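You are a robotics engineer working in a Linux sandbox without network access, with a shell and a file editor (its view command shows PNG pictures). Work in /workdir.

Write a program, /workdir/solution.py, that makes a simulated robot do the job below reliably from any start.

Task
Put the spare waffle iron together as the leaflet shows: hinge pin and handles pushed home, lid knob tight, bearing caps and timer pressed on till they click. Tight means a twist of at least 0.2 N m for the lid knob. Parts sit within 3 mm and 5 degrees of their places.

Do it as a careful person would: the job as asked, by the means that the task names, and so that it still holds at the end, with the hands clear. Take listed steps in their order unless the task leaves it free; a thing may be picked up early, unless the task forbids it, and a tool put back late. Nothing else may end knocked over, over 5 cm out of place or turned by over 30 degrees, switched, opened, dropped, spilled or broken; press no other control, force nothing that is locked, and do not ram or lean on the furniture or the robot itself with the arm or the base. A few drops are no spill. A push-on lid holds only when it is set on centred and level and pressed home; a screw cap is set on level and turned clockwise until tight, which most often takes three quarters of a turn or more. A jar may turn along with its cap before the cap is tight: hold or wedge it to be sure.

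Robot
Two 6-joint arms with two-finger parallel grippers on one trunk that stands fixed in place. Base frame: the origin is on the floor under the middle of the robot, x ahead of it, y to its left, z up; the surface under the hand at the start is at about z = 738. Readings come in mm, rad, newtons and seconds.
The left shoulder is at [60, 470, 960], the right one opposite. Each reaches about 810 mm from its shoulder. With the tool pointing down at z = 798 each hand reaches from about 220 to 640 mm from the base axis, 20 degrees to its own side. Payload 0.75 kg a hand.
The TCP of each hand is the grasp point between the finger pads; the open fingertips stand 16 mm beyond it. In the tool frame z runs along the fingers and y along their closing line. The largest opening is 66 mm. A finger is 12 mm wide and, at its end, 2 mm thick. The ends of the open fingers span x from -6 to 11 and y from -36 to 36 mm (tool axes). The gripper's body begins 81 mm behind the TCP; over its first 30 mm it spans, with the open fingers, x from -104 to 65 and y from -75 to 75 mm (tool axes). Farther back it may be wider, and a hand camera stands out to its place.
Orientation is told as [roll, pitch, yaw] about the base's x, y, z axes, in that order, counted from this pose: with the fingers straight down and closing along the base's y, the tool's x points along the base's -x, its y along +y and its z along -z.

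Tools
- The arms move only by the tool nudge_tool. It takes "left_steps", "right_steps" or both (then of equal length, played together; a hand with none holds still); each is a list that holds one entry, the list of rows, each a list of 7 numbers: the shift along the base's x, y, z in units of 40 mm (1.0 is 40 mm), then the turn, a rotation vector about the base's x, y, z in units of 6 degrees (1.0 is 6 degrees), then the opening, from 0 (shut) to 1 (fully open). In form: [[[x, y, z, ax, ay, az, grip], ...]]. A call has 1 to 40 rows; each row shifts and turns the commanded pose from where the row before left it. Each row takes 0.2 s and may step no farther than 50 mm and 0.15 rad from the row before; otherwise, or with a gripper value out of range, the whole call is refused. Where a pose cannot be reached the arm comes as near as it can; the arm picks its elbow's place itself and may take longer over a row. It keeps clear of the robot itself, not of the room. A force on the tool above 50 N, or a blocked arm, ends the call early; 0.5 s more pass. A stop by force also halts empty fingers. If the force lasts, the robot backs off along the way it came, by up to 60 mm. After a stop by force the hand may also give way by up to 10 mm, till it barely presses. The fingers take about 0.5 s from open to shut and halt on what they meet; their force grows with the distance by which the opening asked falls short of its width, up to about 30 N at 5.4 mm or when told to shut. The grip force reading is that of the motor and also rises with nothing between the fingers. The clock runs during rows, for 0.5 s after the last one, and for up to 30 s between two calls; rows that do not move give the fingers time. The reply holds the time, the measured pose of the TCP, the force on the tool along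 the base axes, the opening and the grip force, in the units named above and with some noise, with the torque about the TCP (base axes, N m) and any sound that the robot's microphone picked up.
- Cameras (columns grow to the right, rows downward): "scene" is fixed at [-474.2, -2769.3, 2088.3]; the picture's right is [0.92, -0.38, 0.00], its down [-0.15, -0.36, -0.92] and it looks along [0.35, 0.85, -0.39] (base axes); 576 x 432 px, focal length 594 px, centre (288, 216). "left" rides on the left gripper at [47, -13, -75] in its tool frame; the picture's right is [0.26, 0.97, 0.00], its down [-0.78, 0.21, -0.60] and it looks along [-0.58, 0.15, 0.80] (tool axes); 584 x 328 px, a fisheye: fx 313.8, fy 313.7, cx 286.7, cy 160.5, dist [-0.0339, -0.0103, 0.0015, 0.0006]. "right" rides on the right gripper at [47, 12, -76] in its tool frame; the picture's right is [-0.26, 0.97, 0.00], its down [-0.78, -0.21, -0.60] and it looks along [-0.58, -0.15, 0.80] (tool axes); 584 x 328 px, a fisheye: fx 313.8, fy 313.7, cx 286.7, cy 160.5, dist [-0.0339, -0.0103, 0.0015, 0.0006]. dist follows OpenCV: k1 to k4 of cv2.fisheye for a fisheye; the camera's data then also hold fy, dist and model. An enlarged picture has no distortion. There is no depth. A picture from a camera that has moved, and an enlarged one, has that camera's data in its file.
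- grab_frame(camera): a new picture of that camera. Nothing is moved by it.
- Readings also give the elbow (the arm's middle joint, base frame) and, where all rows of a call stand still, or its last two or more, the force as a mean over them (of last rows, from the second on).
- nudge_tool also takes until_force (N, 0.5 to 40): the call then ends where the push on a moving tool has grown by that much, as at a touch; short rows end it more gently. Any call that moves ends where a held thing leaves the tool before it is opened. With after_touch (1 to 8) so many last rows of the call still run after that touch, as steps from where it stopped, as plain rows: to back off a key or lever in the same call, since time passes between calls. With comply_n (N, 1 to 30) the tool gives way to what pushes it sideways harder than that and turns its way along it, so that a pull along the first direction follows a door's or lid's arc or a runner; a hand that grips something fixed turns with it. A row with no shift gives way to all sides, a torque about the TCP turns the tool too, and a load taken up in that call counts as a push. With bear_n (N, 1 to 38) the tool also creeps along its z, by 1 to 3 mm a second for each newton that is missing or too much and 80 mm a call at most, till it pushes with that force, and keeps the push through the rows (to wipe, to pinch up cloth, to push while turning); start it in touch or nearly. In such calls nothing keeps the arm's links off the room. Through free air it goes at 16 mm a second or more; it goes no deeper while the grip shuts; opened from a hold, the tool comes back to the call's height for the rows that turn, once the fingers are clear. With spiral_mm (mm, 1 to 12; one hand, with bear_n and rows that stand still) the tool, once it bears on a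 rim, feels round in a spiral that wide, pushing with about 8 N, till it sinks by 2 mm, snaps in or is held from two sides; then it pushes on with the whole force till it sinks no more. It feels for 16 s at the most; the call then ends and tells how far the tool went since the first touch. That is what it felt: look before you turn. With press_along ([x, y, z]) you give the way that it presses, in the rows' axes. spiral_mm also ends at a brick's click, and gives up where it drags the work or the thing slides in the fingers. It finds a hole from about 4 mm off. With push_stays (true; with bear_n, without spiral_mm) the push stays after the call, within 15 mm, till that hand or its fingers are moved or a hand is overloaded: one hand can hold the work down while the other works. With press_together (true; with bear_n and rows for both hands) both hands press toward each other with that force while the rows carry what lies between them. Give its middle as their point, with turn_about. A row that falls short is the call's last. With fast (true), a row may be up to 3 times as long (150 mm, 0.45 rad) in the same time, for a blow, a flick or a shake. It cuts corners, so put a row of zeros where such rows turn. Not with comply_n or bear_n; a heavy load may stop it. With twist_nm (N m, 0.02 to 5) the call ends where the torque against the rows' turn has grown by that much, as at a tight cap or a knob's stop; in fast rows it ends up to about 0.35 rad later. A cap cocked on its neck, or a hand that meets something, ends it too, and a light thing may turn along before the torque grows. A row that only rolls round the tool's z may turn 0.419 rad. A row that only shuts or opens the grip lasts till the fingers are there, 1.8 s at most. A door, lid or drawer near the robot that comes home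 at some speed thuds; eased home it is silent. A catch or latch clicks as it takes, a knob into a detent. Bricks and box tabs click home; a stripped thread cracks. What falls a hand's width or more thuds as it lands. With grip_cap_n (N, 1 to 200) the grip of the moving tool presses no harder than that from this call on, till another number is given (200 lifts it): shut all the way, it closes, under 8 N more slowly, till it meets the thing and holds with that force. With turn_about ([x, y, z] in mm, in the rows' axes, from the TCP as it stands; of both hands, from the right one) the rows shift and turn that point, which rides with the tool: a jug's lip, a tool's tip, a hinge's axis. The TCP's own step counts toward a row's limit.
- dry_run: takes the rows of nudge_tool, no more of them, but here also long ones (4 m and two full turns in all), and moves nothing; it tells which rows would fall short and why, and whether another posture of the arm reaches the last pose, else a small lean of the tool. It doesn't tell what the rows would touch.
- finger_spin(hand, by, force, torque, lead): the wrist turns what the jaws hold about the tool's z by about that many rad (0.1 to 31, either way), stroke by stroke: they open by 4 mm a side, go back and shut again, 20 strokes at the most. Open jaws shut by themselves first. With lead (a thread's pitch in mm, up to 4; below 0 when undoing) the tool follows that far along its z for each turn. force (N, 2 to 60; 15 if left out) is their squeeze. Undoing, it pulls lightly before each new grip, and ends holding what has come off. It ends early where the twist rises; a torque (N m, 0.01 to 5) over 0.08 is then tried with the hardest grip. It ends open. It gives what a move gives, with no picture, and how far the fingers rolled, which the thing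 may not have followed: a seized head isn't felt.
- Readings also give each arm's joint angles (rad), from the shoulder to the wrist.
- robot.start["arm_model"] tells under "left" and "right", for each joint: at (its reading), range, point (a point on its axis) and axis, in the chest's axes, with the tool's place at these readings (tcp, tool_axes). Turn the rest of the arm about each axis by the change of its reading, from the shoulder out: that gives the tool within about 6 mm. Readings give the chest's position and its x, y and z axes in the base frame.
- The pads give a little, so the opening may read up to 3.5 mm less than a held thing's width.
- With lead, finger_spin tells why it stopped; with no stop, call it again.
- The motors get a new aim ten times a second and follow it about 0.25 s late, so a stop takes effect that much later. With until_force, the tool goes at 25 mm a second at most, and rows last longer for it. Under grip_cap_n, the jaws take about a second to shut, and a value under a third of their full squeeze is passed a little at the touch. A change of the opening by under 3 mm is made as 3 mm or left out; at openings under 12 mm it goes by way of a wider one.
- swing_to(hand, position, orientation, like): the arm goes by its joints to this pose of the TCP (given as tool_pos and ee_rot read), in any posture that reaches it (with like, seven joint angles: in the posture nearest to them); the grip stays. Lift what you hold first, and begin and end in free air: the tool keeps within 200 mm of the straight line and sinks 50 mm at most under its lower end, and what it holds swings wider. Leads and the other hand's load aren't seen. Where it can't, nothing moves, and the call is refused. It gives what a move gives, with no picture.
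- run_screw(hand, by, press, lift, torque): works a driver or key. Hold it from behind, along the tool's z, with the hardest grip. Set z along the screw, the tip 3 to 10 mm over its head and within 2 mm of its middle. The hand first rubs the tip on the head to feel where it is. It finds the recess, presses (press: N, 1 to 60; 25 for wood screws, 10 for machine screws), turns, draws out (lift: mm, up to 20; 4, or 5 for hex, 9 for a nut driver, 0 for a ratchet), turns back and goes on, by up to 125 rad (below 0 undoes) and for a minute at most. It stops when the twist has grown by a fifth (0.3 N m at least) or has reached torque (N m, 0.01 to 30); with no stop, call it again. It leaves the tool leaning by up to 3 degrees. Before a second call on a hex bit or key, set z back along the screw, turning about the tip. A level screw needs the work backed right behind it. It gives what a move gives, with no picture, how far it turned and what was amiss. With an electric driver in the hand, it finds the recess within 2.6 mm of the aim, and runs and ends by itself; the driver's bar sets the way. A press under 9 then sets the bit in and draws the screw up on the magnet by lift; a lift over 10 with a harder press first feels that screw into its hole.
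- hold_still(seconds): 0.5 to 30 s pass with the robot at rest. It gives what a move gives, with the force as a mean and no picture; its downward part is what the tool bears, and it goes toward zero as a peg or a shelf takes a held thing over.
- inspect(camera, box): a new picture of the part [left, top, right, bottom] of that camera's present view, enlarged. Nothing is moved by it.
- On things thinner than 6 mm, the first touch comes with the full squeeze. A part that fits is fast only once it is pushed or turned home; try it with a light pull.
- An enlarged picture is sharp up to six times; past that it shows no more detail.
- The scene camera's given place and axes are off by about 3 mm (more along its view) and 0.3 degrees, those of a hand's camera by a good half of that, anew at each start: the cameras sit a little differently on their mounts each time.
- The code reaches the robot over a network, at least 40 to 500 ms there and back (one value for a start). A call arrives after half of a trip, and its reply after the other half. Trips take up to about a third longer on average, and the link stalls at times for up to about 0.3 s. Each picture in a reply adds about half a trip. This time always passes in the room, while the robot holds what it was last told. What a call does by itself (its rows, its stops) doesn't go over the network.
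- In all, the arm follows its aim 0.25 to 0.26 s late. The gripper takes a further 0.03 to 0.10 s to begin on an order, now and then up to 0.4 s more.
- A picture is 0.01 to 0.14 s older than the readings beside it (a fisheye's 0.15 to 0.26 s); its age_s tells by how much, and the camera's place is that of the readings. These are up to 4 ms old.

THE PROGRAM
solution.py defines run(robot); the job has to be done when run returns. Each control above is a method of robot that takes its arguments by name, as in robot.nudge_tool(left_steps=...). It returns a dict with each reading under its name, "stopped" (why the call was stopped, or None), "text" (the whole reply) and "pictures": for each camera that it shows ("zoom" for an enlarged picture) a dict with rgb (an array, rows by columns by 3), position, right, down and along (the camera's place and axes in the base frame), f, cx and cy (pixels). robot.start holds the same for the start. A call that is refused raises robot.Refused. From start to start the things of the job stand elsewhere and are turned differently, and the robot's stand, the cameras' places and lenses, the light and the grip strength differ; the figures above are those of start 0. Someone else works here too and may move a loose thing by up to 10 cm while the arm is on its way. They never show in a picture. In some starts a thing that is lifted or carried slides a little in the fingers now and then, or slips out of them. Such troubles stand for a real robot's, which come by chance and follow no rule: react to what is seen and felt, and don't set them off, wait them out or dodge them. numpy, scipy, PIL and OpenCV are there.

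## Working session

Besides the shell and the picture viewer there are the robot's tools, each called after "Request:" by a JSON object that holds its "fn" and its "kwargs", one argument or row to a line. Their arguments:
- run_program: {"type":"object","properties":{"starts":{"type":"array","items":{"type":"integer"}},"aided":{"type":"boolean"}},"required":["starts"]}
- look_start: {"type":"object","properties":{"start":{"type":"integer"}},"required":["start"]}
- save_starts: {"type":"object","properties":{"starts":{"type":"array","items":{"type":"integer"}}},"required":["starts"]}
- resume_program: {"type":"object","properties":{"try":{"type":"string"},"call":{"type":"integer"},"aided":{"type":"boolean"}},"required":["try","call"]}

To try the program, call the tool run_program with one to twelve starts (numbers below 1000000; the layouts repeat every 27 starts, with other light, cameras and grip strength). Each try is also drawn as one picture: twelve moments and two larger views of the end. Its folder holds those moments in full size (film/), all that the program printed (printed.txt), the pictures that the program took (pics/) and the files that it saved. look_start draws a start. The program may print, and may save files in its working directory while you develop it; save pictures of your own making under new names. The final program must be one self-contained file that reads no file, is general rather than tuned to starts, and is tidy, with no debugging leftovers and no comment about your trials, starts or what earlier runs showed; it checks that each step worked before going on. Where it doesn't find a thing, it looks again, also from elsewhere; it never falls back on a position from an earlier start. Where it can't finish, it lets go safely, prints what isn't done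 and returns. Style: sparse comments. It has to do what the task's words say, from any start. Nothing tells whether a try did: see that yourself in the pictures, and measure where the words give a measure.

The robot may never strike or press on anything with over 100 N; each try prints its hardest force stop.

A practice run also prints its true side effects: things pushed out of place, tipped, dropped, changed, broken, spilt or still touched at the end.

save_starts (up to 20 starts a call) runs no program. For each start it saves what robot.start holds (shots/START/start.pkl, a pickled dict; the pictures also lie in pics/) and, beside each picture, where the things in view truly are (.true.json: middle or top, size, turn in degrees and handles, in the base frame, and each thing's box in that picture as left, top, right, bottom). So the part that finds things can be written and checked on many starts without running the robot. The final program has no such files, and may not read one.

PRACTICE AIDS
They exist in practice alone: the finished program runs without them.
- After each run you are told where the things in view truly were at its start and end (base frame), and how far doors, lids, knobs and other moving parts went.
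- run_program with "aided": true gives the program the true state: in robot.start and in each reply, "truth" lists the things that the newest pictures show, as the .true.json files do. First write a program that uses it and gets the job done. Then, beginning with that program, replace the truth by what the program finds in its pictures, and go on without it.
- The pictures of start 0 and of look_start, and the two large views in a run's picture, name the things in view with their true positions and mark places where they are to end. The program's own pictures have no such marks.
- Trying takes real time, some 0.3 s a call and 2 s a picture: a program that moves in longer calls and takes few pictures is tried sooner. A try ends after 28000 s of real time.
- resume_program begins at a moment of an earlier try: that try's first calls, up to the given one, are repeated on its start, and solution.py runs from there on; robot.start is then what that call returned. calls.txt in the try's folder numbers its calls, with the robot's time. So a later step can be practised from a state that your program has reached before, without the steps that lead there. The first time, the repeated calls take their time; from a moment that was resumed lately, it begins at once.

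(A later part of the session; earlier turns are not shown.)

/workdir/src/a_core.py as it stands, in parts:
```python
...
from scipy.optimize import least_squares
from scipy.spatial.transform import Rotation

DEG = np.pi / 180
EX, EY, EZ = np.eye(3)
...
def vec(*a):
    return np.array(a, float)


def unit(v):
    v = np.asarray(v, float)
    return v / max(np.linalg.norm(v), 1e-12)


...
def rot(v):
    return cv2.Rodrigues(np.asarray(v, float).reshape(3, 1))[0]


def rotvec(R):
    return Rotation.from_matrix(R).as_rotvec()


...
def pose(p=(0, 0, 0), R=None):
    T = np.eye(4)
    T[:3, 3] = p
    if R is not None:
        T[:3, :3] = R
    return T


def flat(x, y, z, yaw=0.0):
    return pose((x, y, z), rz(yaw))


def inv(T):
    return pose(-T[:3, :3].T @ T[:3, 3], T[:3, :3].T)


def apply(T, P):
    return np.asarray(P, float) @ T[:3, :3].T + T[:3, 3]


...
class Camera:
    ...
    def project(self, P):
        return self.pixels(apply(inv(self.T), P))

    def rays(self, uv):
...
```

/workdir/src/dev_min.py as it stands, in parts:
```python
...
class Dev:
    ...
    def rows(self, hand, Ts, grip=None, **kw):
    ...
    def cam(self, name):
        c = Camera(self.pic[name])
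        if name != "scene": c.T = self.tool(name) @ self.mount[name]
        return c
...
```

View /workdir/tmp/b.png

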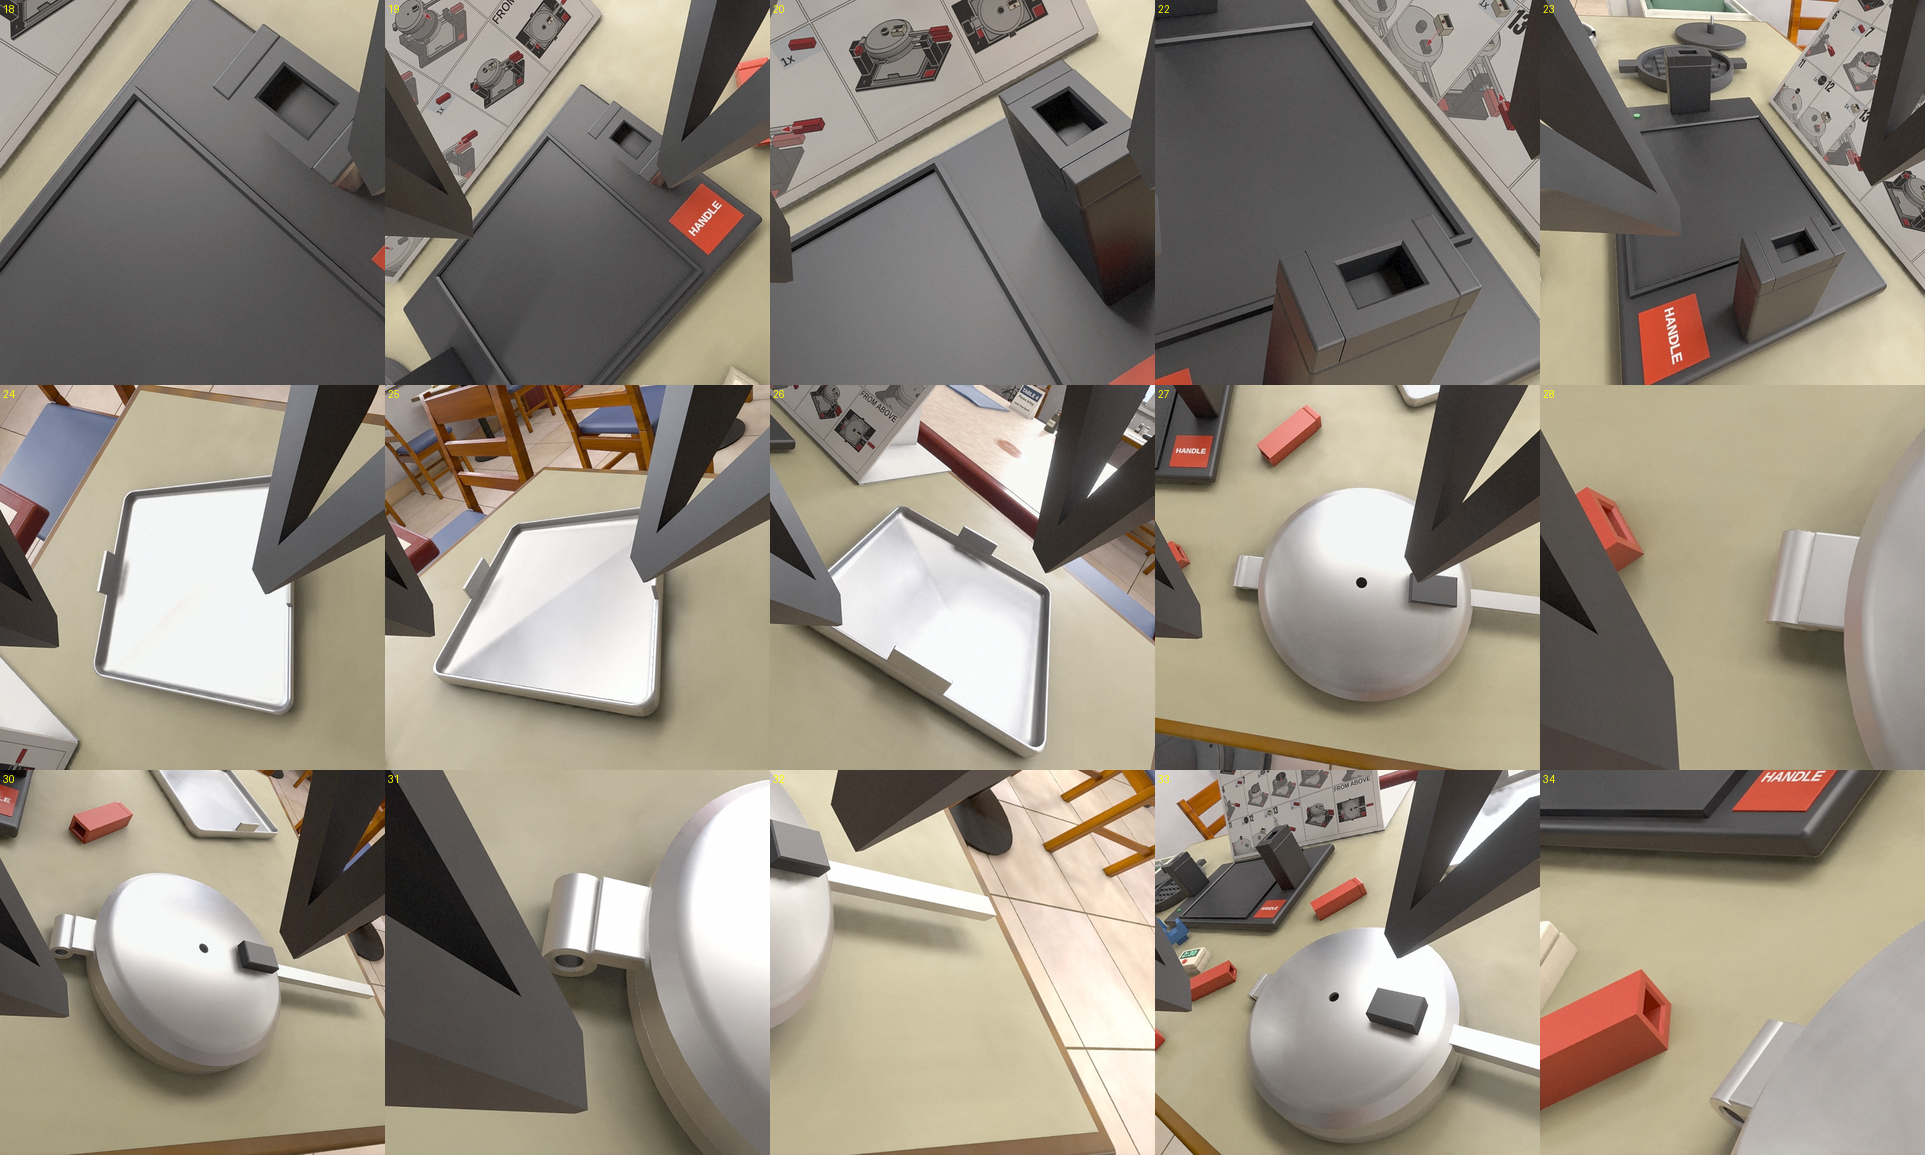

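View /workdir/tmp/a.png

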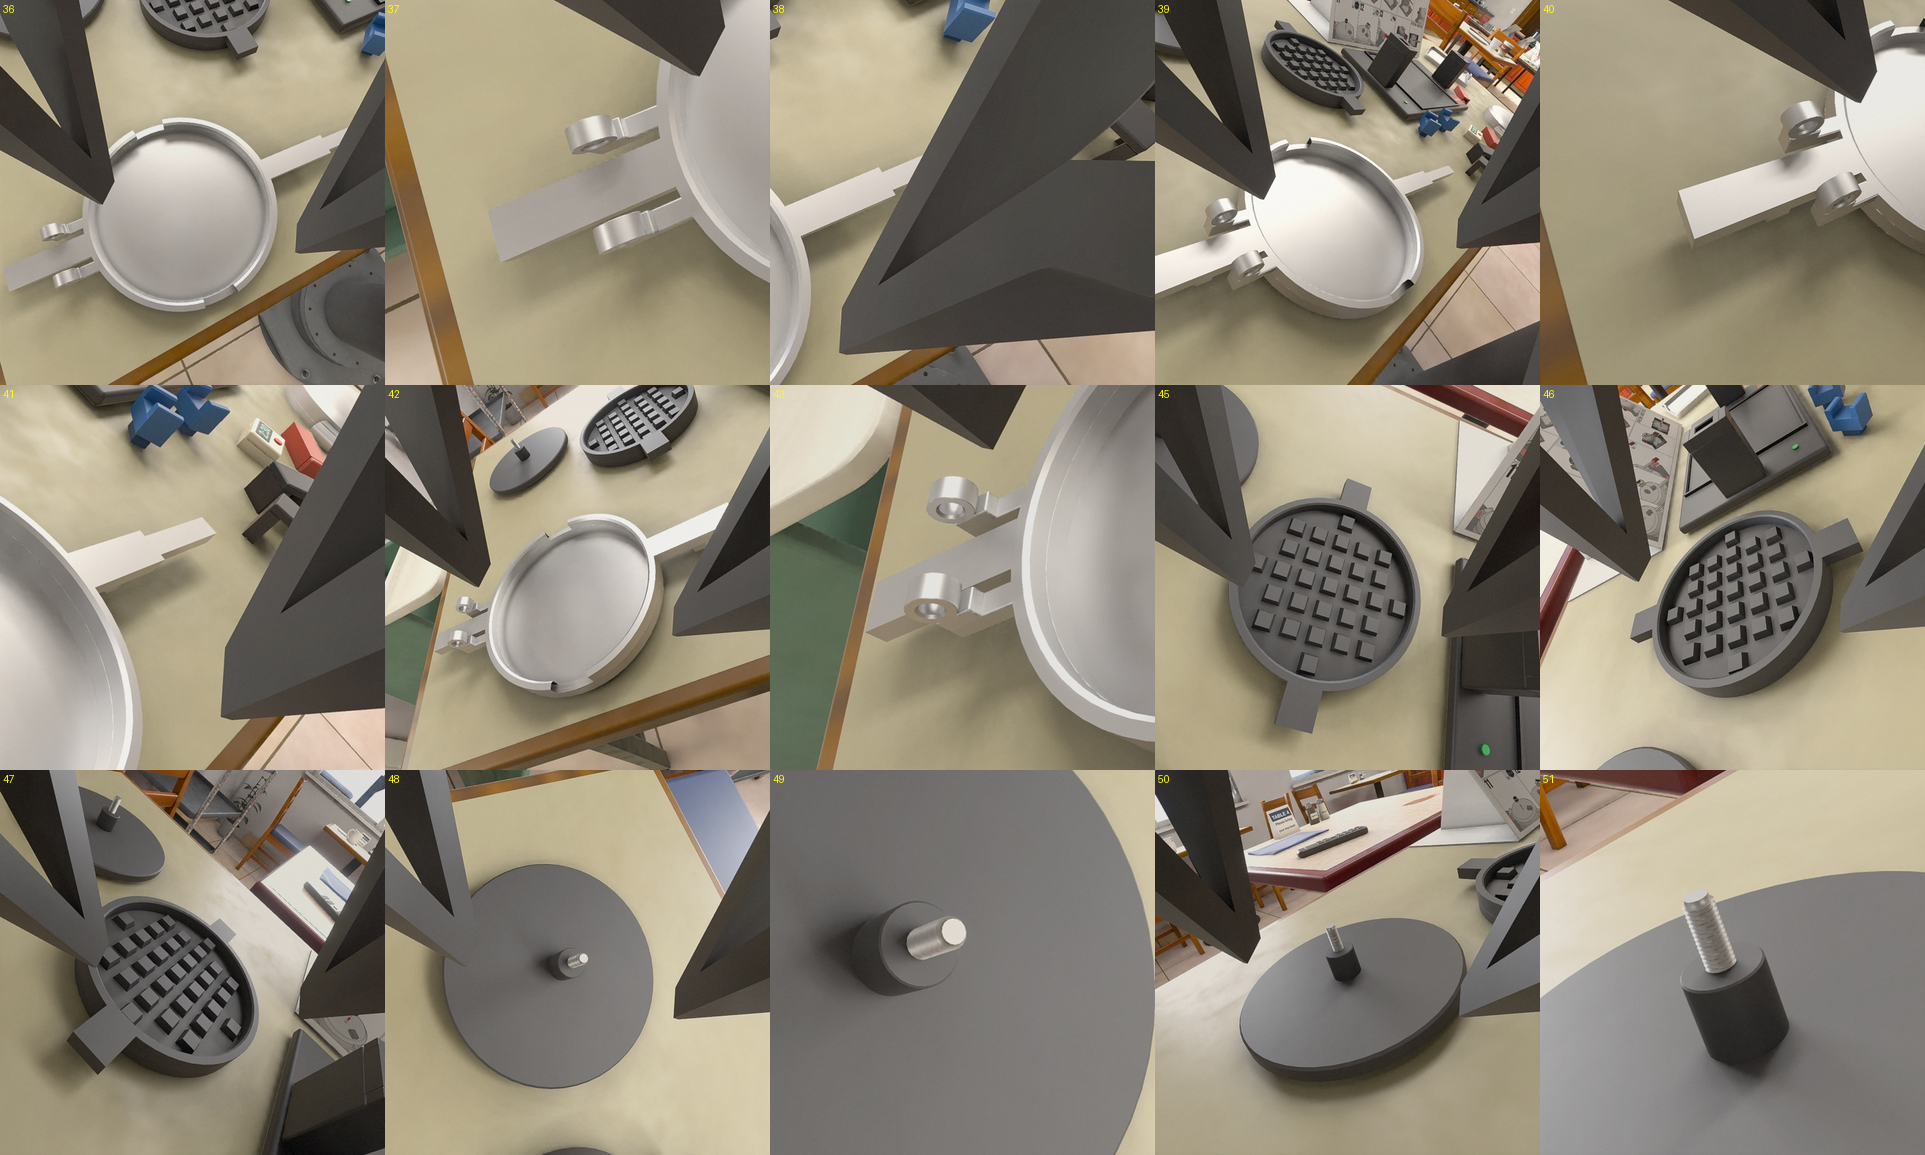

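```bash
cd /workdir; cat > src/b_shape.py <<'EOF'


# ---------------------------------------------------------------- shapes

CREASE, SOFT, INNER = 0, 1, 2
AXES = {"z": np.eye(3), "x": np.array([EY, EZ, EX]).T, "y": np.array([EZ, EX, EY]).T}


class Convex:
    """Half spaces n.p <= d, cut by a cylinder (centre, axis, radius) if one is given."""

    def __init__(self, n, d, tube=None):
        self.n, self.d, self.tube = np.array(n, float), np.array(d, float), tube

    def span(self, P, V, grow):
        den = V @ self.n.T
        den[np.abs(den) < 1e-9] = 1e-9
        t = (self.d + grow - P @ self.n.T) / den
        near = np.where(den < 0, t, -1e9).max(1)
        far = np.where(den > 0, t, 1e9).min(1)
        if self.tube:
            centre, axis, radius = self.tube
            p = P - centre
            p = p - np.outer(p @ axis, axis)
            v = V - np.outer(V @ axis, axis)
            a, b = (v * v).sum(1) + 1e-12, (p * v).sum(1)
            disc = b * b - a * ((p * p).sum(1) - (radius + grow) ** 2)
            root = np.sqrt(np.maximum(disc, 0))
            near = np.where(disc > 0, np.maximum(near, (-b - root) / a), 1e9)
            far = np.minimum(far, (-b + root) / a)
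        return near, far


def cuboid(x, y, z):
    return Convex(np.vstack([-np.eye(3), np.eye(3)]), [-x[0], -y[0], -z[0], x[1], y[1], z[1]])


def drum(radius, ends, centre=(0, 0), axis="z"):
    M = AXES[axis]
    return Convex([-M[:, 2], M[:, 2]], [-ends[0], ends[1]], (M @ vec(*centre, 0), M[:, 2], radius))


def hull(points):
    planes = np.unique(ConvexHull(points).equations.round(4), axis=0)
    return Convex(planes[:, :3], -planes[:, 3])


def pm(a, middle=0.0):
    return middle - a, middle + a


class Shape:
    """Sampled edges of a part, and the solids that hide them."""

    def __init__(self, step):
        self.step, self.rows, self.solids = step, [], []

    def add(self, P, D, A, B, kind, r, weight):
        n = len(P)
        self.rows.append(np.hstack([np.broadcast_to(np.asarray(v, float), (n, 3)) for v in (P, D, A, B)]
                                   + [np.tile([kind, r, weight], (n, 1))]))

    def count(self, length):
        return max(2, int(length / self.step))

    def line(self, p, q, a, b, kind=CREASE, r=0.0, weight=1.0):
        p, q, a, b = vec(*p), vec(*q), unit(a), unit(b)
        n = self.count(np.linalg.norm(q - p))
        P = p + np.outer((np.arange(n) + 1) / (n + 1), q - p) - r * (a + b) / (1 + a @ b)
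        self.add(P, unit(q - p), a, b, kind, r, weight)

    def ring(self, radius, level, a, b, kind=CREASE, r=0.0, centre=(0, 0), axis="z", keep=None, weight=1.0):
        """A circular edge; a and b are the (radial, axial) normals of its two faces."""
        a, b, M = unit(a), unit(b), AXES[axis]
        n = max(20, self.count(2 * np.pi * radius))
        t = np.arange(n) * 2 * np.pi / n
        out = np.stack([np.cos(t), np.sin(t), 0 * t], 1)
        inset = r * (a + b) / (1 + a @ b)
        P = (out * (radius - inset[0]) + vec(*centre, level - inset[1])) @ M.T
        D, A, B = np.cross(EZ, out) @ M.T, (out * a[0] + EZ * a[1]) @ M.T, (out * b[0] + EZ * b[1]) @ M.T
        k = np.ones(n, bool) if keep is None else keep(P)
        self.add(P[k], D[k], A[k], B[k], kind, r, weight)

    def rod(self, radius, ends, centre=(0, 0), axis="z", solid=True):
        M = AXES[axis]
        n = self.count(ends[1] - ends[0])
        P = np.array([M @ vec(*centre, h) for h in np.linspace(*ends, n + 2)[1:-1]])
        sides = [M[:, 0], M[:, 1], -M[:, 0], -M[:, 1]]
        for i in range(4):
            self.add(P, M[:, 2], sides[i], sides[i - 1], SOFT, radius, 1.0)
        if solid:
            self.solid(drum(radius, ends, centre, axis))

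    def prism(self, outline, ends, axis="z", r=0.0, caps=(CREASE, CREASE), sides=True, skip=(), weight=1.0):
        """Edges of an extruded outline; anticlockwise for a body, clockwise for a hole."""
        M, outline = AXES[axis], np.array(outline, float)
        along = np.roll(outline, -1, 0) - outline
        normals = [M @ unit((d[1], -d[0], 0)) for d in along]
        for i, p in enumerate(outline):
            if i not in skip:
                for level, sign, kind in zip(ends, (-1, 1), caps):
                    if kind is not None:
                        face = M[:, 2] * (-sign if kind == INNER else sign)
                        self.line(M @ vec(*p, level), M @ vec(*(p + along[i]), level), normals[i], face, kind,
                                  r if kind != INNER else 0, weight)
            if sides and i not in skip and (i - 1) % len(outline) not in skip:
                convex = along[i - 1][0] * along[i][1] - along[i - 1][1] * along[i][0] > 0
                self.line(M @ vec(*p, ends[0]), M @ vec(*p, ends[1]), normals[i - 1], normals[i],
                          CREASE if convex else INNER, r if convex else 0, weight)

    def box(self, x, y, z, solid=True, **how):
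        self.prism(rectangle(x, y), z, **how)
        if solid:
            self.solid(cuboid(x, y, z), r=how.get("r", 0.0))

    def patch(self, x, y, z, weight=1.0):
        corners = rectangle(x, y)
        for i in range(4):
            self.line((*corners[i - 1], z), (*corners[i], z), EZ, EZ, INNER, weight=weight)

    def solid(self, body, hole=None, r=0.0):
        self.solids.append((body, hole, 0.25 + 0.45 * r))

    def done(self):
        E = np.vstack(self.rows)
        self.P, self.D, self.A, self.B = E[:, 0:3], E[:, 3:6], E[:, 6:9], E[:, 9:12]
        self.kind, self.r, self.weight = E[:, 12:].T
        self.middle = (self.P.min(0) + self.P.max(0)) / 2
        self.size = np.linalg.norm(self.P - self.middle, axis=1).max()
        return self

    def facing(self, eye):
        """Places of the edge samples as seen from eye, which of them face it, and which are outline."""
        v = eye - self.P
        v /= np.linalg.norm(v, axis=1, keepdims=True)
        a, b = (self.A * v).sum(1), (self.B * v).sum(1)
        outline = (a > 0) != (b > 0)
        n = np.where(outline[:, None], self.A * np.abs(b)[:, None] + self.B * np.abs(a)[:, None], self.A + self.B)
        X = self.P + n * (self.r / np.maximum(np.linalg.norm(n, axis=1), 1e-9))[:, None]
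        seen = np.where(self.kind == CREASE, (a > 0) | (b > 0),
                        np.where(self.kind == SOFT, outline, (a > 0.05) & (b > 0.05)))
        return X, seen, outline

    def hides(self, X, eye, grow=None):
        V = eye - X
        length = np.linalg.norm(V, axis=1)
        V = V / length[:, None]
        hidden = np.zeros(len(X), bool)
        for body, hole, slack in self.solids:
            g = -slack if grow is None else grow
            near, far = body.span(X, V, g)
            near, far = np.maximum(near, 0), np.minimum(far, length)
            hit = near < far
            if hole is not None and hit.any():
                first, last = hole.span(X, V, -g)
                hit &= (near < first) | (far > last)
            hidden |= hit
        return hidden


def rectangle(x, y):
    return [(x[0], y[0]), (x[1], y[0]), (x[1], y[1]), (x[0], y[1])]
EOF
sed -i 's/^from scipy.spatial.transform import Rotation/from scipy.spatial import ConvexHull\nfrom scipy.spatial.transform import Rotation/' src/a_core.py
cat > pmodels.py <<'EOF'
# parametric models used for measuring
def m_block(p, s):
    w,hx=p['w'],p['hx']
    out=[(-w,p['z0']),(w,p['z0']),(w,p['top']),(p['slot']+p['cy'],p['top']),(p['slot'],p['top']-p['cz']),(p['slot'],p['z1']),(-p['slot'],p['z1']),(-p['slot'],p['top']-p['cz']),(-p['slot']-p['cy'],p['top']),(-w,p['top'])]
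    s.prism(out,pm(hx),'x')
    s.box(pm(p['px']),pm(p['py']),(0,p['z0']),caps=(CREASE,None))
    s.solid(cuboid(pm(hx),pm(w),(p['z0'],p['z1'])))
    for k in (-1,1):
        s.solid(hull([(x,k*y,z) for x in pm(hx) for y,z in ((w,p['z0']),(w,p['top']),(p['slot']+p['cy'],p['top']),(p['slot'],p['top']-p['cz']),(p['slot'],p['z0']))]))
P_block=dict(w=19,hx=12,z0=12,z1=28,top=40,slot=12.5,cy=2.5,cz=2.5,px=7,py=11)
def m_cap(p,s):
    s.box(pm(p['hx']),pm(p['hy']),(p['z0'],p['top']),r=p['r'])
    for k in (-1,1):
        s.box(pm(p['lx']),sorted((k*p['yi'],k*p['yo'])),(0,p['z0']),caps=(CREASE,None))
P_cap=dict(hx=15.5,hy=24.5,z0=31,top=36,r=1.2,lx=15.5,yi=19.5,yo=24.5)
def m_handle(p,s):
    s.prism(rectangle(pm(p['hy']),(0,p['h'])),(-p['hx'],p['xc']),'x')
    s.solid(cuboid((-p['hx'],p['xc']),pm(p['hy']),(0,p['h'])),cuboid((-50,20),pm(p['iy']),pm(p['iz'],10)))
    s.box((p['xc'],p['hx']),pm(p['hy']),(0,p['h']),r=p['r'])
    s.prism(rectangle(pm(p['iy']),pm(p['iz'],10))[::-1],(-p['hx']+p['c'],20),'x',caps=(CREASE,None),sides=False)
P_handle=dict(hx=37,hy=12,h=20,xc=31,r=1.5,iy=8.3,iz=6.3,c=1)
def m_pin(p,s):
    s.box(pm(p['hx']),(-p['hy'],p['y1']),(0,p['h']),r=p['r'])
    s.rod(p['R'],(p['y1'],p['hy']),(10,0),'y')
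    s.ring(p['R'],p['hy'],(1,0),(0,1),centre=(10,0),axis='y',r=p['rt'])
P_pin=dict(hx=10,hy=45,y1=-15,h=20,r=2,R=4,rt=0.5)
def m_knob(p,s):
    s.rod(p['R'],(p['z0'],p['z1']))
    s.ring(p['R'],p['z1'],(1,0),(1,1)); s.ring(p['Rt'],p['top'],(1,1),(0,1)); s.ring(p['R'],p['z0'],(1,0),(1,-1))
    s.solid(drum(p['Rt'],(0,p['top'])))
P_knob=dict(R=15,z0=2,z1=19,Rt=13.3,top=21)
def m_timer(p,s):
    s.box(pm(p['hx']),pm(p['hy']),(p['z1'],p['top']),r=p['r'])
    s.box(pm(p['lx']),pm(p['ly']),(0,p['z1']),caps=(CREASE,None))
    s.patch(pm(p['dx']),(p['d0'],p['d1']),p['top']+0.2)
    s.ring(p['br'],p['top']+p['bh'],(1,0),(0,1),centre=(0,p['by']))
P_timer=dict(hx=24,hy=18,z1=10,top=19,r=2,lx=24,ly=18,dx=19,d0=-1,d1=15,br=4.5,by=-9,bh=1)
def m_frame(p,s):
    s.box(pm(p['hx']),pm(p['hy']),(0,p['h']),r=p['r'])
    s.prism(rectangle(pm(p['fx']+p['fw']),pm(p['fy']+p['fw'])),(p['h'],p['fz']),caps=(INNER,CREASE),sides=False)
    s.prism(rectangle(pm(p['fx']),pm(p['fy']))[::-1],(p['h'],p['fz']),caps=(INNER,CREASE),sides=False)
    s.solid(cuboid(pm(p['fx']+p['fw']),pm(p['fy']+p['fw']),(p['h'],p['fz'])),cuboid(pm(p['fx']),pm(p['fy']),(0,50)))
    for k,n in ((-1,'xl'),(1,'xr')):
        s.box(pm(p['px'],k*p[n]),pm(p['py']),(p['h'],p['top']),r=p['pr'],caps=(INNER,CREASE),solid=False)
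        s.solid(cuboid(pm(p['px'],k*p[n]),pm(p['py']),(p['h'],p['top'])),cuboid(pm(p['sx']+p['c'],k*p[n]),pm(p['sy']+p['c']),(90,120)),r=1)
        s.prism(rectangle(pm(p['sx'],k*p[n]),pm(p['sy']))[::-1],(90,p['top']-p['cz']),caps=(None,CREASE),sides=False)
        s.prism(rectangle(pm(p['sx']+p['c'],k*p[n]),pm(p['sy']+p['c']))[::-1],(90,p['top']),caps=(None,CREASE),sides=False)
    s.patch(pm(p['lw'],p['lx']),pm(p['lh'],p['ly']),p['h']+0.3)
    s.ring(p['gr'],p['h']+2,(1,0),(0,1),centre=(p['gx'],p['gy']))
P_frame=dict(hx=170,hy=105,h=14,r=4,fx=101,fy=91,fw=5,fz=18,px=15,py=25,top=104,xl=140,xr=140,pr=0.8,sx=7.5,sy=11.5,c=1,cz=1,lx=138,ly=-72,lw=22,lh=22,gr=4,gx=-138,gy=-72)
def m_pan(p,s):
    for k in (-1,1):
        for (a,b,c,d) in (((k*p['hx'],-80),(k*p['hx'],80),(k,0,0),0),((-90,k*p['hy']),(90,k*p['hy']),(0,k,0),1)):
            c=vec(*c); i=-c[:2]*p['t']
            s.line((*a,p['h']),(*b,p['h']),c,EZ); s.line((*(a+i),p['h']),(*(b+i),p['h']),-c,EZ)
            s.line((*a,0),(*b,0),c,-EZ,r=p['r']); s.line((*(a+i),p['f']),(*(b+i),p['f']),-c,EZ,INNER)
        s.box(pm(p['tx']),sorted((k*p['ty0'],k*p['ty1'])),(p['tz'],p['top']))
    s.solid(cuboid(pm(p['hx']),pm(p['hy']),(0,p['h'])),cuboid(pm(p['hx']-p['t']),pm(p['hy']-p['t']),(p['f'],50)),r=2)
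P_pan=dict(hx=100,hy=90,h=14,t=2.5,r=2,f=3,tx=22,ty0=87,ty1=90,tz=13,top=32)
def m_housing(p,s):
    R,h=p['R'],p['h']
    off=lambda P: np.abs(P[:,0])>17
    s.ring(R,h,(1,0),(0,1),keep=off); s.ring(p['Ri'],h,(-1,0),(0,1),keep=off); s.ring(R,0,(1,0),(0,-1),r=p['r'])
    s.ring(p['Rf'],p['f'],(-1,0),(0,1),INNER)
    s.rod(R,(3,h),solid=False); s.solid(drum(R,(0,h)),drum(p['Ri'],(p['f'],99)),r=2)
    for k in (-1,1):
        for j in (-1,1):
            s.line((j*p['nx'],k*(p['Ri']-1),h),(j*p['nx'],k*(R-1.5),h),(-j,0,0),EZ)
    z=(p['s0'],p['s1'])
    s.box((-p['xs'],-94),pm(p['sw']),z,skip=(1,)); s.box((94,p['x1']),pm(p['sw']),z,skip=(3,))
    s.box((p['x1'],p['x2']),pm(p['tw']),(p['t0'],p['t1']),skip=(3,))
    for k in (-1,1):
        y=sorted((k*p['ly0'],k*p['ly1'])); c=(p['lz'],-p['lx'])
        s.rod(p['lr'],y,c,'y')
        for e,n in zip(y,(-1,1)):
            s.ring(p['lr'],e,(1,0),(0,n),centre=c,axis='y',keep=lambda P:P[:,2]>34); s.ring(p['lh'],e,(-1,0),(0,n),centre=c,axis='y')
        s.box((-p['ax'],-93),y,(p['a0'],p['a1']),skip=(1,))
P_housing=dict(R=95,h=28,Ri=88,Rf=86,r=2,f=4,nx=14,s0=10,s1=24,xs=160,sw=12,x1=195,x2=258,tw=8,t0=12,t1=22,ly0=15,ly1=26,lx=112,lz=40,lr=9,lh=5,ax=120,a0=14,a1=24)
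def m_lid(p,s):
    R=p['R']
    s.ring(R,0,(1,0),(0,-1)); s.rod(R,(0,p['h']),solid=False); s.solid(drum(R,(0,p['h'])))
    s.ring(R,p['h'],(1,0),(1,1)); s.ring(p['R1'],p['h1'],(1,1),(0.1,1)); s.solid(drum(p['R1'],(0,p['h1'])))
    s.ring(p['hr'],p['hz'],(-1,0),(0,1))
    s.box((p['c0'],p['c1']),pm(p['cw']),(p['cb'],p['ct']),caps=(None,CREASE))
    s.box((96,p['x2']),pm(p['tw']),(p['t0'],p['t1']),skip=(3,))
    c=(p['lz'],-p['lx'])
    s.rod(p['lr'],pm(p['ly']),c,'y')
    for n in (-1,1):
        s.ring(p['lr'],n*p['ly'],(1,0),(0,n),centre=c,axis='y',keep=lambda P:P[:,0]<-108); s.ring(p['lh'],n*p['ly'],(-1,0),(0,n),centre=c,axis='y')
    s.box((-p['ax'],-94),pm(p['ly']),(p['a0'],p['a1']),skip=(1,))
P_lid=dict(R=95,h=20,R1=84,h1=32,hr=4.8,hz=36,c0=42,c1=78,cw=12,cb=35,ct=46,x2=254,tw=8,t0=16,t1=26,lx=112,lz=12,lr=9,ly=14,lh=5,ax=105,a0=8,a1=20)
def m_eared(p,s):
    R,h=p['R'],p['h']
    off=lambda P: np.abs(P[:,0])>14
    s.ring(R,h,(1,0),(0,1),keep=off); s.ring(p['Ri'],h,(-1,0),(0,1)); s.ring(R,0,(1,0),(0,-1),r=p['r']); s.rod(R,(2,h),solid=False)
    s.solid(drum(R,(0,h)),drum(p['Ri'],(p['f'],99)),r=1)
    s.box(pm(p['ew']),(87,p['ey']),(p['e0'],p['e1']),skip=(0,)); s.box(pm(p['ew']),(-p['ey'],-87),(p['e0'],p['e1']),skip=(2,))
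    for i in range(-3,4):
        for j in range(-3,4):
            if i*i+j*j<=9: s.box(pm(p['b'],i*p['pitch']),pm(p['b'],j*p['pitch']),(p['f'],p['bz']),caps=(None,CREASE),sides=False)
P_eared=dict(R=87,h=24,Ri=80,r=1,f=10,ew=13,ey=115,e0=14,e1=25,b=6.5,pitch=22,bz=18)
def m_bossed(p,s):
    s.ring(p['R'],p['h'],(1,0),(0,1),r=p['r']); s.ring(p['R'],p['z0'],(1,0),(0,-1),r=p['r']); s.rod(p['R'],(p['z0']+1,p['h']-1),solid=False); s.solid(drum(p['R'],(p['z0'],p['h'])),r=1.5)
    s.rod(p['br'],(p['h'],p['bz'])); s.ring(p['br'],p['bz'],(1,0),(0,1),r=0.5); s.ring(p['br'],p['h'],(1,0),(0,1),INNER)
    s.rod(p['sr'],(p['bz'],p['top'])); s.ring(p['sr'],p['top'],(1,0),(0,1),r=0.8); s.ring(p['sr'],p['bz'],(1,0),(0,1),INNER)
P_bossed=dict(R=87,h=14,z0=2,r=1,br=11,bz=37,sr=4,top=57)
MODELS={'bearing block':(m_block,P_block,1.5,0,['w','hx','top']),'bearing cap':(m_cap,P_cap,1.5,0,['hy','top']),'iron handle':(m_handle,P_handle,1.5,0,['hx']),
'hinge pin':(m_pin,P_pin,1.5,0,['hy']),'lid knob':(m_knob,P_knob,1.5,0,['R','top']),'clip-on timer':(m_timer,P_timer,1.5,0,['hx']),'waffle iron frame':(m_frame,P_frame,2.5,0,['hx','hy','top']),
'drip pan':(m_pan,P_pan,3,0,['hx','hy','top']),'iron housing':(m_housing,P_housing,2.5,-49,['R']),'iron lid':(m_lid,P_lid,2.5,-66.5,['R','ct']),'eared waffle grid':(m_eared,P_eared,3,0,['R','e1']),'bossed waffle grid':(m_bossed,P_bossed,2.5,0,['R','top'])}
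EOF
cat > meas.py <<'EOF'
import sys,pickle,json,os
for f in ('src/a_core.py','src/b_shape.py','pmodels.py'): exec(open(f).read())
from PIL import Image, ImageDraw
np.set_printoptions(suppress=True,precision=2,linewidth=200)
L=pickle.load(open('runs/006_start7/log.pkl','rb'))
def build(name,p):
    fn,p0,step,off,fix=MODELS[name]
    s=Shape(step)
    if name in CNT:
        it=iter(CNT[name]); s.count=lambda l: next(it)
    else:
        CNT[name]=[]; c=s.count
        s.count=lambda l:(CNT[name].append(c(l)),CNT[name][-1])[1]
    fn(p,s); return s.done()
CNT={}
def prep(rgb):
    return cv2.GaussianBlur(np.sqrt(rgb.astype(np.float32)+2)*16,(0,0),1.0)
def fingermask(e):
    return None
def samples(s,cam,T):
    eye=apply(inv(T),cam.T[:3,3]); X,seen,o=s.facing(eye)
    i=np.where(seen)[0]; i=i[~s.hides(X[i],eye)]
    uv=cam.project(apply(T,X[i])); t=cam.project(apply(T,X[i]+0.3*s.D[i]))-uv
    t/=np.linalg.norm(t,axis=1,keepdims=True)+1e-9
    ok=(uv>3).all(1)&(uv<580).all(1)
    return i[ok],uv[ok],np.stack([-t[:,1],t[:,0]],1)[ok]
def profile(img,uv,n,R):
    k=np.arange(-R-1,R+2,dtype=np.float32); t=np.stack([n[:,1],-n[:,0]],1); acc=0
    for d in (-1.5,0,1.5):
        m=(uv[:,None]+d*t[:,None]+k[None,:,None]*n[:,None]).astype(np.float32)
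        acc=acc+cv2.remap(img,m[...,0],m[...,1],cv2.INTER_LINEAR,borderMode=cv2.BORDER_REPLICATE)/3
    return np.linalg.norm(acc[:,2:]-acc[:,:-2],axis=2)/2
def search(img,uv,n,R):
    g=profile(img,uv,n,R+1); k=np.arange(-R,R+1)
    peak=(g[:,1:-1]>=g[:,2:])&(g[:,1:-1]>g[:,:-2])&(g[:,1:-1]>1.3)
    sc=np.where(peak,np.minimum(g[:,1:-1],8)**.6*np.exp(-.5*(k/(0.6*R))**2),0); j=sc.argmax(1); r=np.arange(len(j))
    a,b,c=g[r,j],g[r,j+1],g[r,j+2]
    return k[j]+0.5*(a-c)/np.minimum(a-2*b+c,-1e-6), sc[r,j]>0
def coarse(s,cam,T,img,R=70):
    gx=cv2.Sobel(img,-1,1,0)/8; gy=cv2.Sobel(img,-1,0,1)/8
    i,uv,n=samples(s,cam,T); sel=np.random.RandomState(0).permutation(len(i))[:300]; uv,n=uv[sel],n[sel]
    maps=[cv2.copyMakeBorder(cv2.GaussianBlur(cv2.dilate(np.minimum(np.linalg.norm(gx*np.cos(a)+gy*np.sin(a),axis=2),5).astype(np.float32),np.ones((3,3))),(0,0),2),R,R,R,R,0) for a in np.arange(8)*np.pi/8]
    b=np.round(np.arctan2(n[:,1],n[:,0])/np.pi*8).astype(int)%8; acc=0
    for (u,v),k in zip(np.round(uv).astype(int),b): acc=acc+maps[k][v:v+2*R+1,u:u+2*R+1]-0.6*maps[(k+4)%8][v:v+2*R+1,u:u+2*R+1]
    dv,du=np.unravel_index(acc.argmax(),acc.shape); c=uv.mean(0)
    a,b=cam.rays(c+(du-R,dv-R)),cam.rays(c); cam.T=pose(cam.T[:3,3],rot(np.cross(a,b))@cam.T[:3,:3])
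def moved(cam,T,x):
    c=T[:3,3]; Rm=rot(x[3:6]*0.01); return pose(c+x[:3],Rm@T[:3,:3])
def run(name,views,free=True,rounds=(12,9,6,6,4,4,3,3,2,2),extra_fix=()):
    fn,p0,step,off,fix=MODELS[name]; p=dict(p0); build(name,p)
    keys=[k for k in p if k not in fix and k not in extra_fix] if free else []
    cams=[Camera(L[v]['pic']) for v in views]; imgs=[prep(c.rgb) for c in cams]
    Ts=[]
    for v in views:
        t=[x for x in L[v]['truth'] if x['name']==name]
        t=min(t,key=lambda x:np.linalg.norm(vec(*x['centre'][:2])-L[v]['T'][:2,3]))
        Ts.append(flat(*t['centre'][:2],t['foot_top_z'][0],t['yaw']*DEG)@flat(off,0,0))
    s=build(name,p)
    for c,T,im in zip(cams,Ts,imgs): coarse(s,c,T,im,int(c.f[0]*0.1))
    T0=[T.copy() for T in Ts]
    for it,R in enumerate(rounds):
        s=build(name,p); M=[]
        for c,T,im in zip(cams,Ts,imgs):
            i,uv,n=samples(s,c,T); d,ok=search(im,uv,n,R); M.append((i[ok],(uv+d[:,None]*n)[ok],n[ok]))
        ks=keys if it>=2 else []
        cache={}
        def res(x):
            key=tuple(x[:len(ks)])
            if key not in cache:
                q=dict(p); q.update({k:p[k]+x[j] for j,k in enumerate(ks)}); cache[key]=build(name,q)
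            s=cache[key]; o=[]
            for v,(c,T,(i,uv,n)) in enumerate(zip(cams,Ts,M)):
                T=moved(c,T,x[len(ks)+6*v:][:6]); X=s.facing(apply(inv(T),c.T[:3,3]))[0][i]
                o.append(((c.project(apply(T,X))-uv)*n).sum(1))
                o.append(rotvec(T[:3,:3]@T0[v][:3,:3].T)*15)
            o.append(np.array([(p[k]+x[j]-p0[k])*0.15 for j,k in enumerate(ks)]))
            return np.concatenate(o)
        r=least_squares(res,np.zeros(len(ks)+6*len(views)),loss='cauchy',f_scale=max(R/5,0.5),max_nfev=6,diff_step=None)
        x=r.x; p.update({k:p[k]+x[j] for j,k in enumerate(ks)}); Ts=[moved(c,T,x[len(ks)+6*v:][:6]) for v,(c,T) in enumerate(zip(cams,Ts))]
    print(name,'med res %.2f'%np.median(np.abs(r.fun)),{k:round(float(v),2) for k,v in p.items()})
    s=build(name,p); out=[]
    for v,c,T in zip(views,cams,Ts):
        im=cv2.resize((255*(c.rgb/255.)**0.7).astype(np.uint8),None,fx=2,fy=2,interpolation=cv2.INTER_CUBIC)
        i,uv,n=samples(s,c,T)
        for u in uv: cv2.circle(im,tuple(np.round((u*2+.5)*4).astype(int)),6,(0,255,0) if 'andle' in name or 'pin' in name else (255,0,0),-1,cv2.LINE_AA,2)
        lo=np.clip(uv.min(0)*2-25,0,1168).astype(int); hi=np.clip(uv.max(0)*2+25,0,1168).astype(int)
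        out.append(im[lo[1]:hi[1],lo[0]:hi[0]][::-1,::-1])
        pickle.dump((c.T,T),open(f'tmp/fit{v}.pkl','wb'))
    return out
def sheet(ims,cols,w,path='tmp/a.png'):
    M=Image.new('RGB',(w*cols,w*((len(ims)+cols-1)//cols)))
    for k,a in enumerate(ims):
        im=Image.fromarray(np.ascontiguousarray(a)); f=w/max(im.size); M.paste(im.resize((int(im.width*f),int(im.height*f)),Image.LANCZOS),((k%cols)*w,(k//cols)*w))
    M.save(path)
if __name__=='__main__':
    ims=[]
    for n,v in (('bearing block',[0,1,2]),('bearing cap',[3,4,5]),('iron handle',[6,7,8]),('hinge pin',[9,10,11]),('lid knob',[12,13,14]),('clip-on timer',[15,16,17])): ims+=run(n,v)
    sheet(ims,6,320)
EOF
time python3 meas.py
```

```text
bearing block med res 0.19 {'w': 19.0, 'hx': 12.0, 'z0': 12.01, 'z1': 27.77, 'top': 40.0, 'slot': 11.4, 'cy': 1.6, 'cz': 1.66, 'px': 6.57, 'py': 10.46}
bearing cap med res 0.16 {'hx': 15.55, 'hy': 24.5, 'z0': 29.95, 'top': 36.0, 'r': 0.28, 'lx': 15.68, 'yi': 19.56, 'yo': 24.56}
iron handle med res 0.11 {'hx': 37.0, 'hy': 12.13, 'h': 20.57, 'xc': 31.14, 'r': 0.1, 'iy': 8.17, 'iz': 6.04, 'c': 1.75}
hinge pin med res 0.31 {'hx': 9.81, 'hy': 45.0, 'y1': -15.05, 'h': 20.94, 'r': 2.08, 'R': 3.58, 'rt': -0.82}
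lid knob med res 0.18 {'R': 15.0, 'z0': 2.34, 'z1': 19.43, 'Rt': 13.51, 'top': 21.0}
clip-on timer med res 0.17 {'hx': 24.0, 'hy': 18.39, 'z1': 10.17, 'top': 19.61, 'r': 2.18, 'lx': 24.16, 'ly': 18.04, 'dx': 19.01, 'd0': -1.43, 'd1': 14.37, 'br': 4.53, 'by': -9.43, 'bh': 0.99}
real	0m10.724s
user	0m16.915s
sys	0m0.591s
```

View /workdir/tmp/a.png

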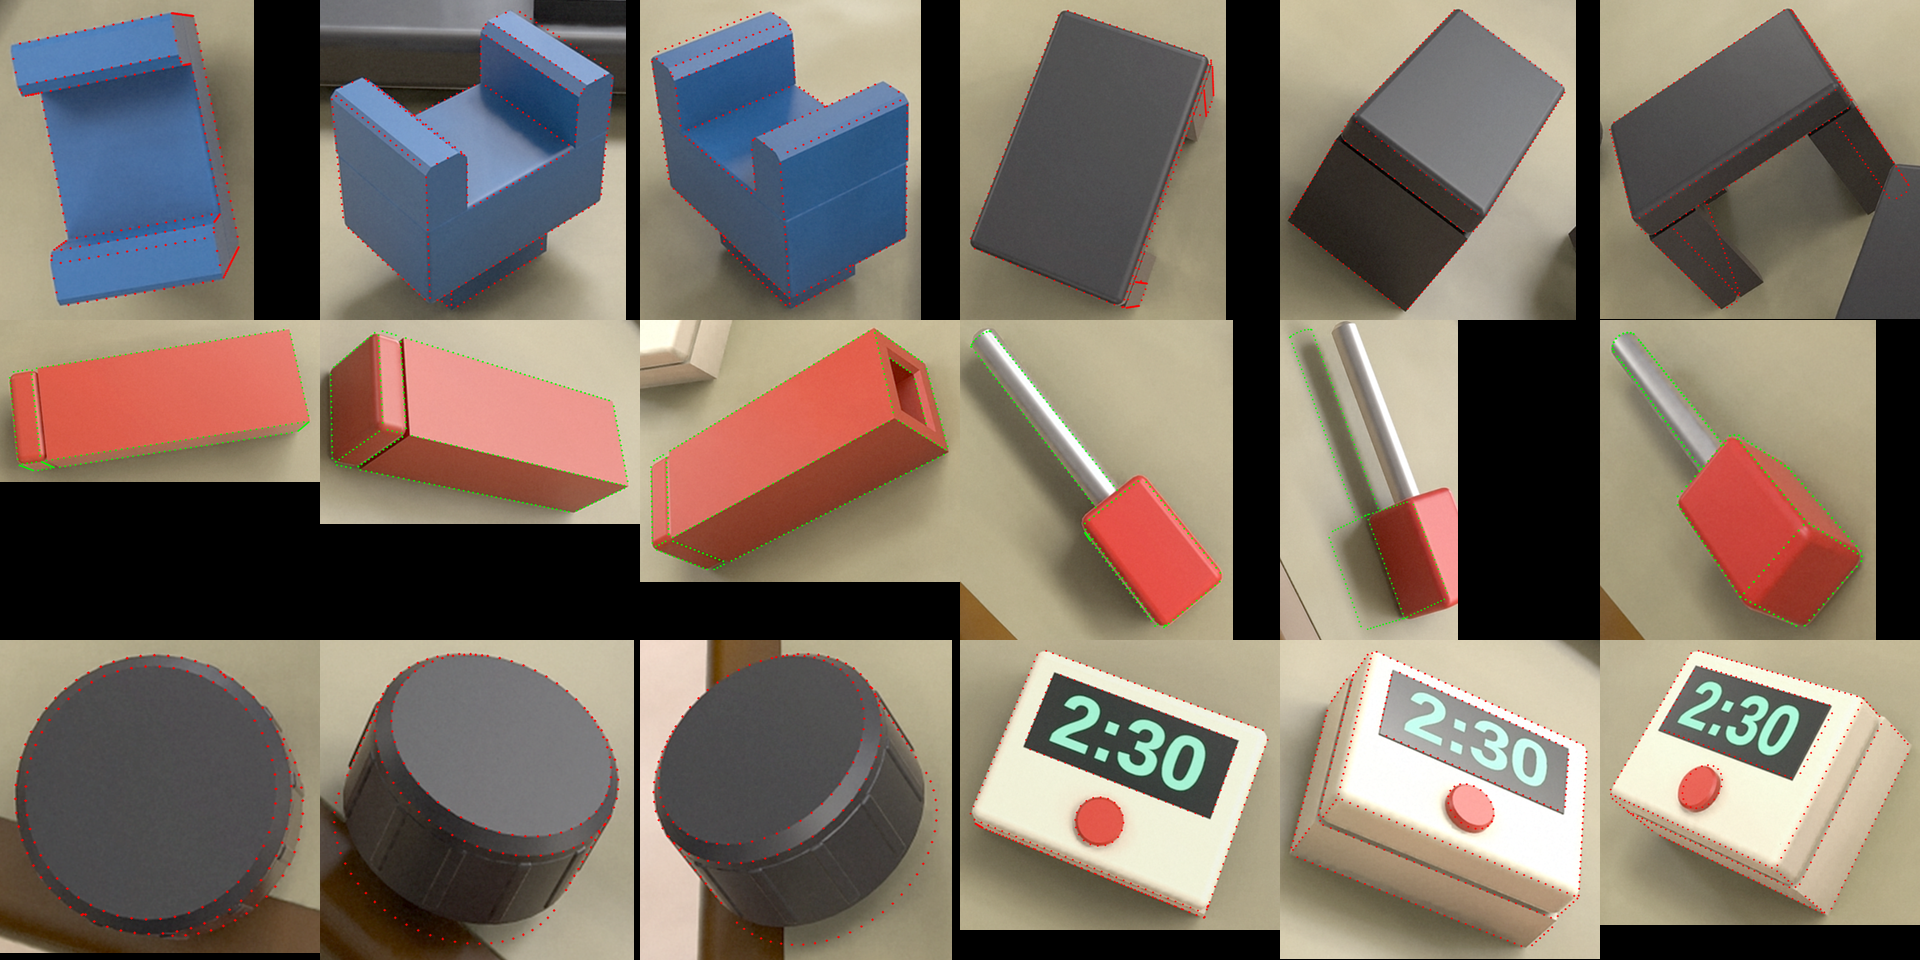

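```bash
cd /workdir; cat > crop.py <<'EOF'
import pickle,sys,numpy as np,cv2
from PIL import Image
L=pickle.load(open(sys.argv[1],'rb'))
ims=[]
for a in sys.argv[4:]:
    i,x0,y0,w,g=a.split(',');i,x0,y0,w=int(i),int(x0),int(y0),int(w)
    im=(255*(L[i]['pic']['rgb'][::-1,::-1]/255.)**float(g)).astype(np.uint8)[y0:y0+w,x0:x0+w]
    ims.append(Image.fromarray(im))
cols=int(sys.argv[2]);w=int(sys.argv[3])
M=Image.new('RGB',(w*cols,w*((len(ims)+cols-1)//cols)))
for k,im in enumerate(ims): M.paste(im.resize((w,w),Image.LANCZOS),((k%cols)*w,(k//cols)*w))
M.save('tmp/a.png')
EOF
python3 crop.py runs/006_start7/log.pkl 4 440 5,120,160,380,0.45 4,384,190,200,0.45 11,0,0,280,0.45 13,180,40,280,0.45 8,370,190,170,0.8 22,180,330,254,0.6 43,60,110,300,1.2 31,210,130,230,1.2
```

```text
(no output)
```

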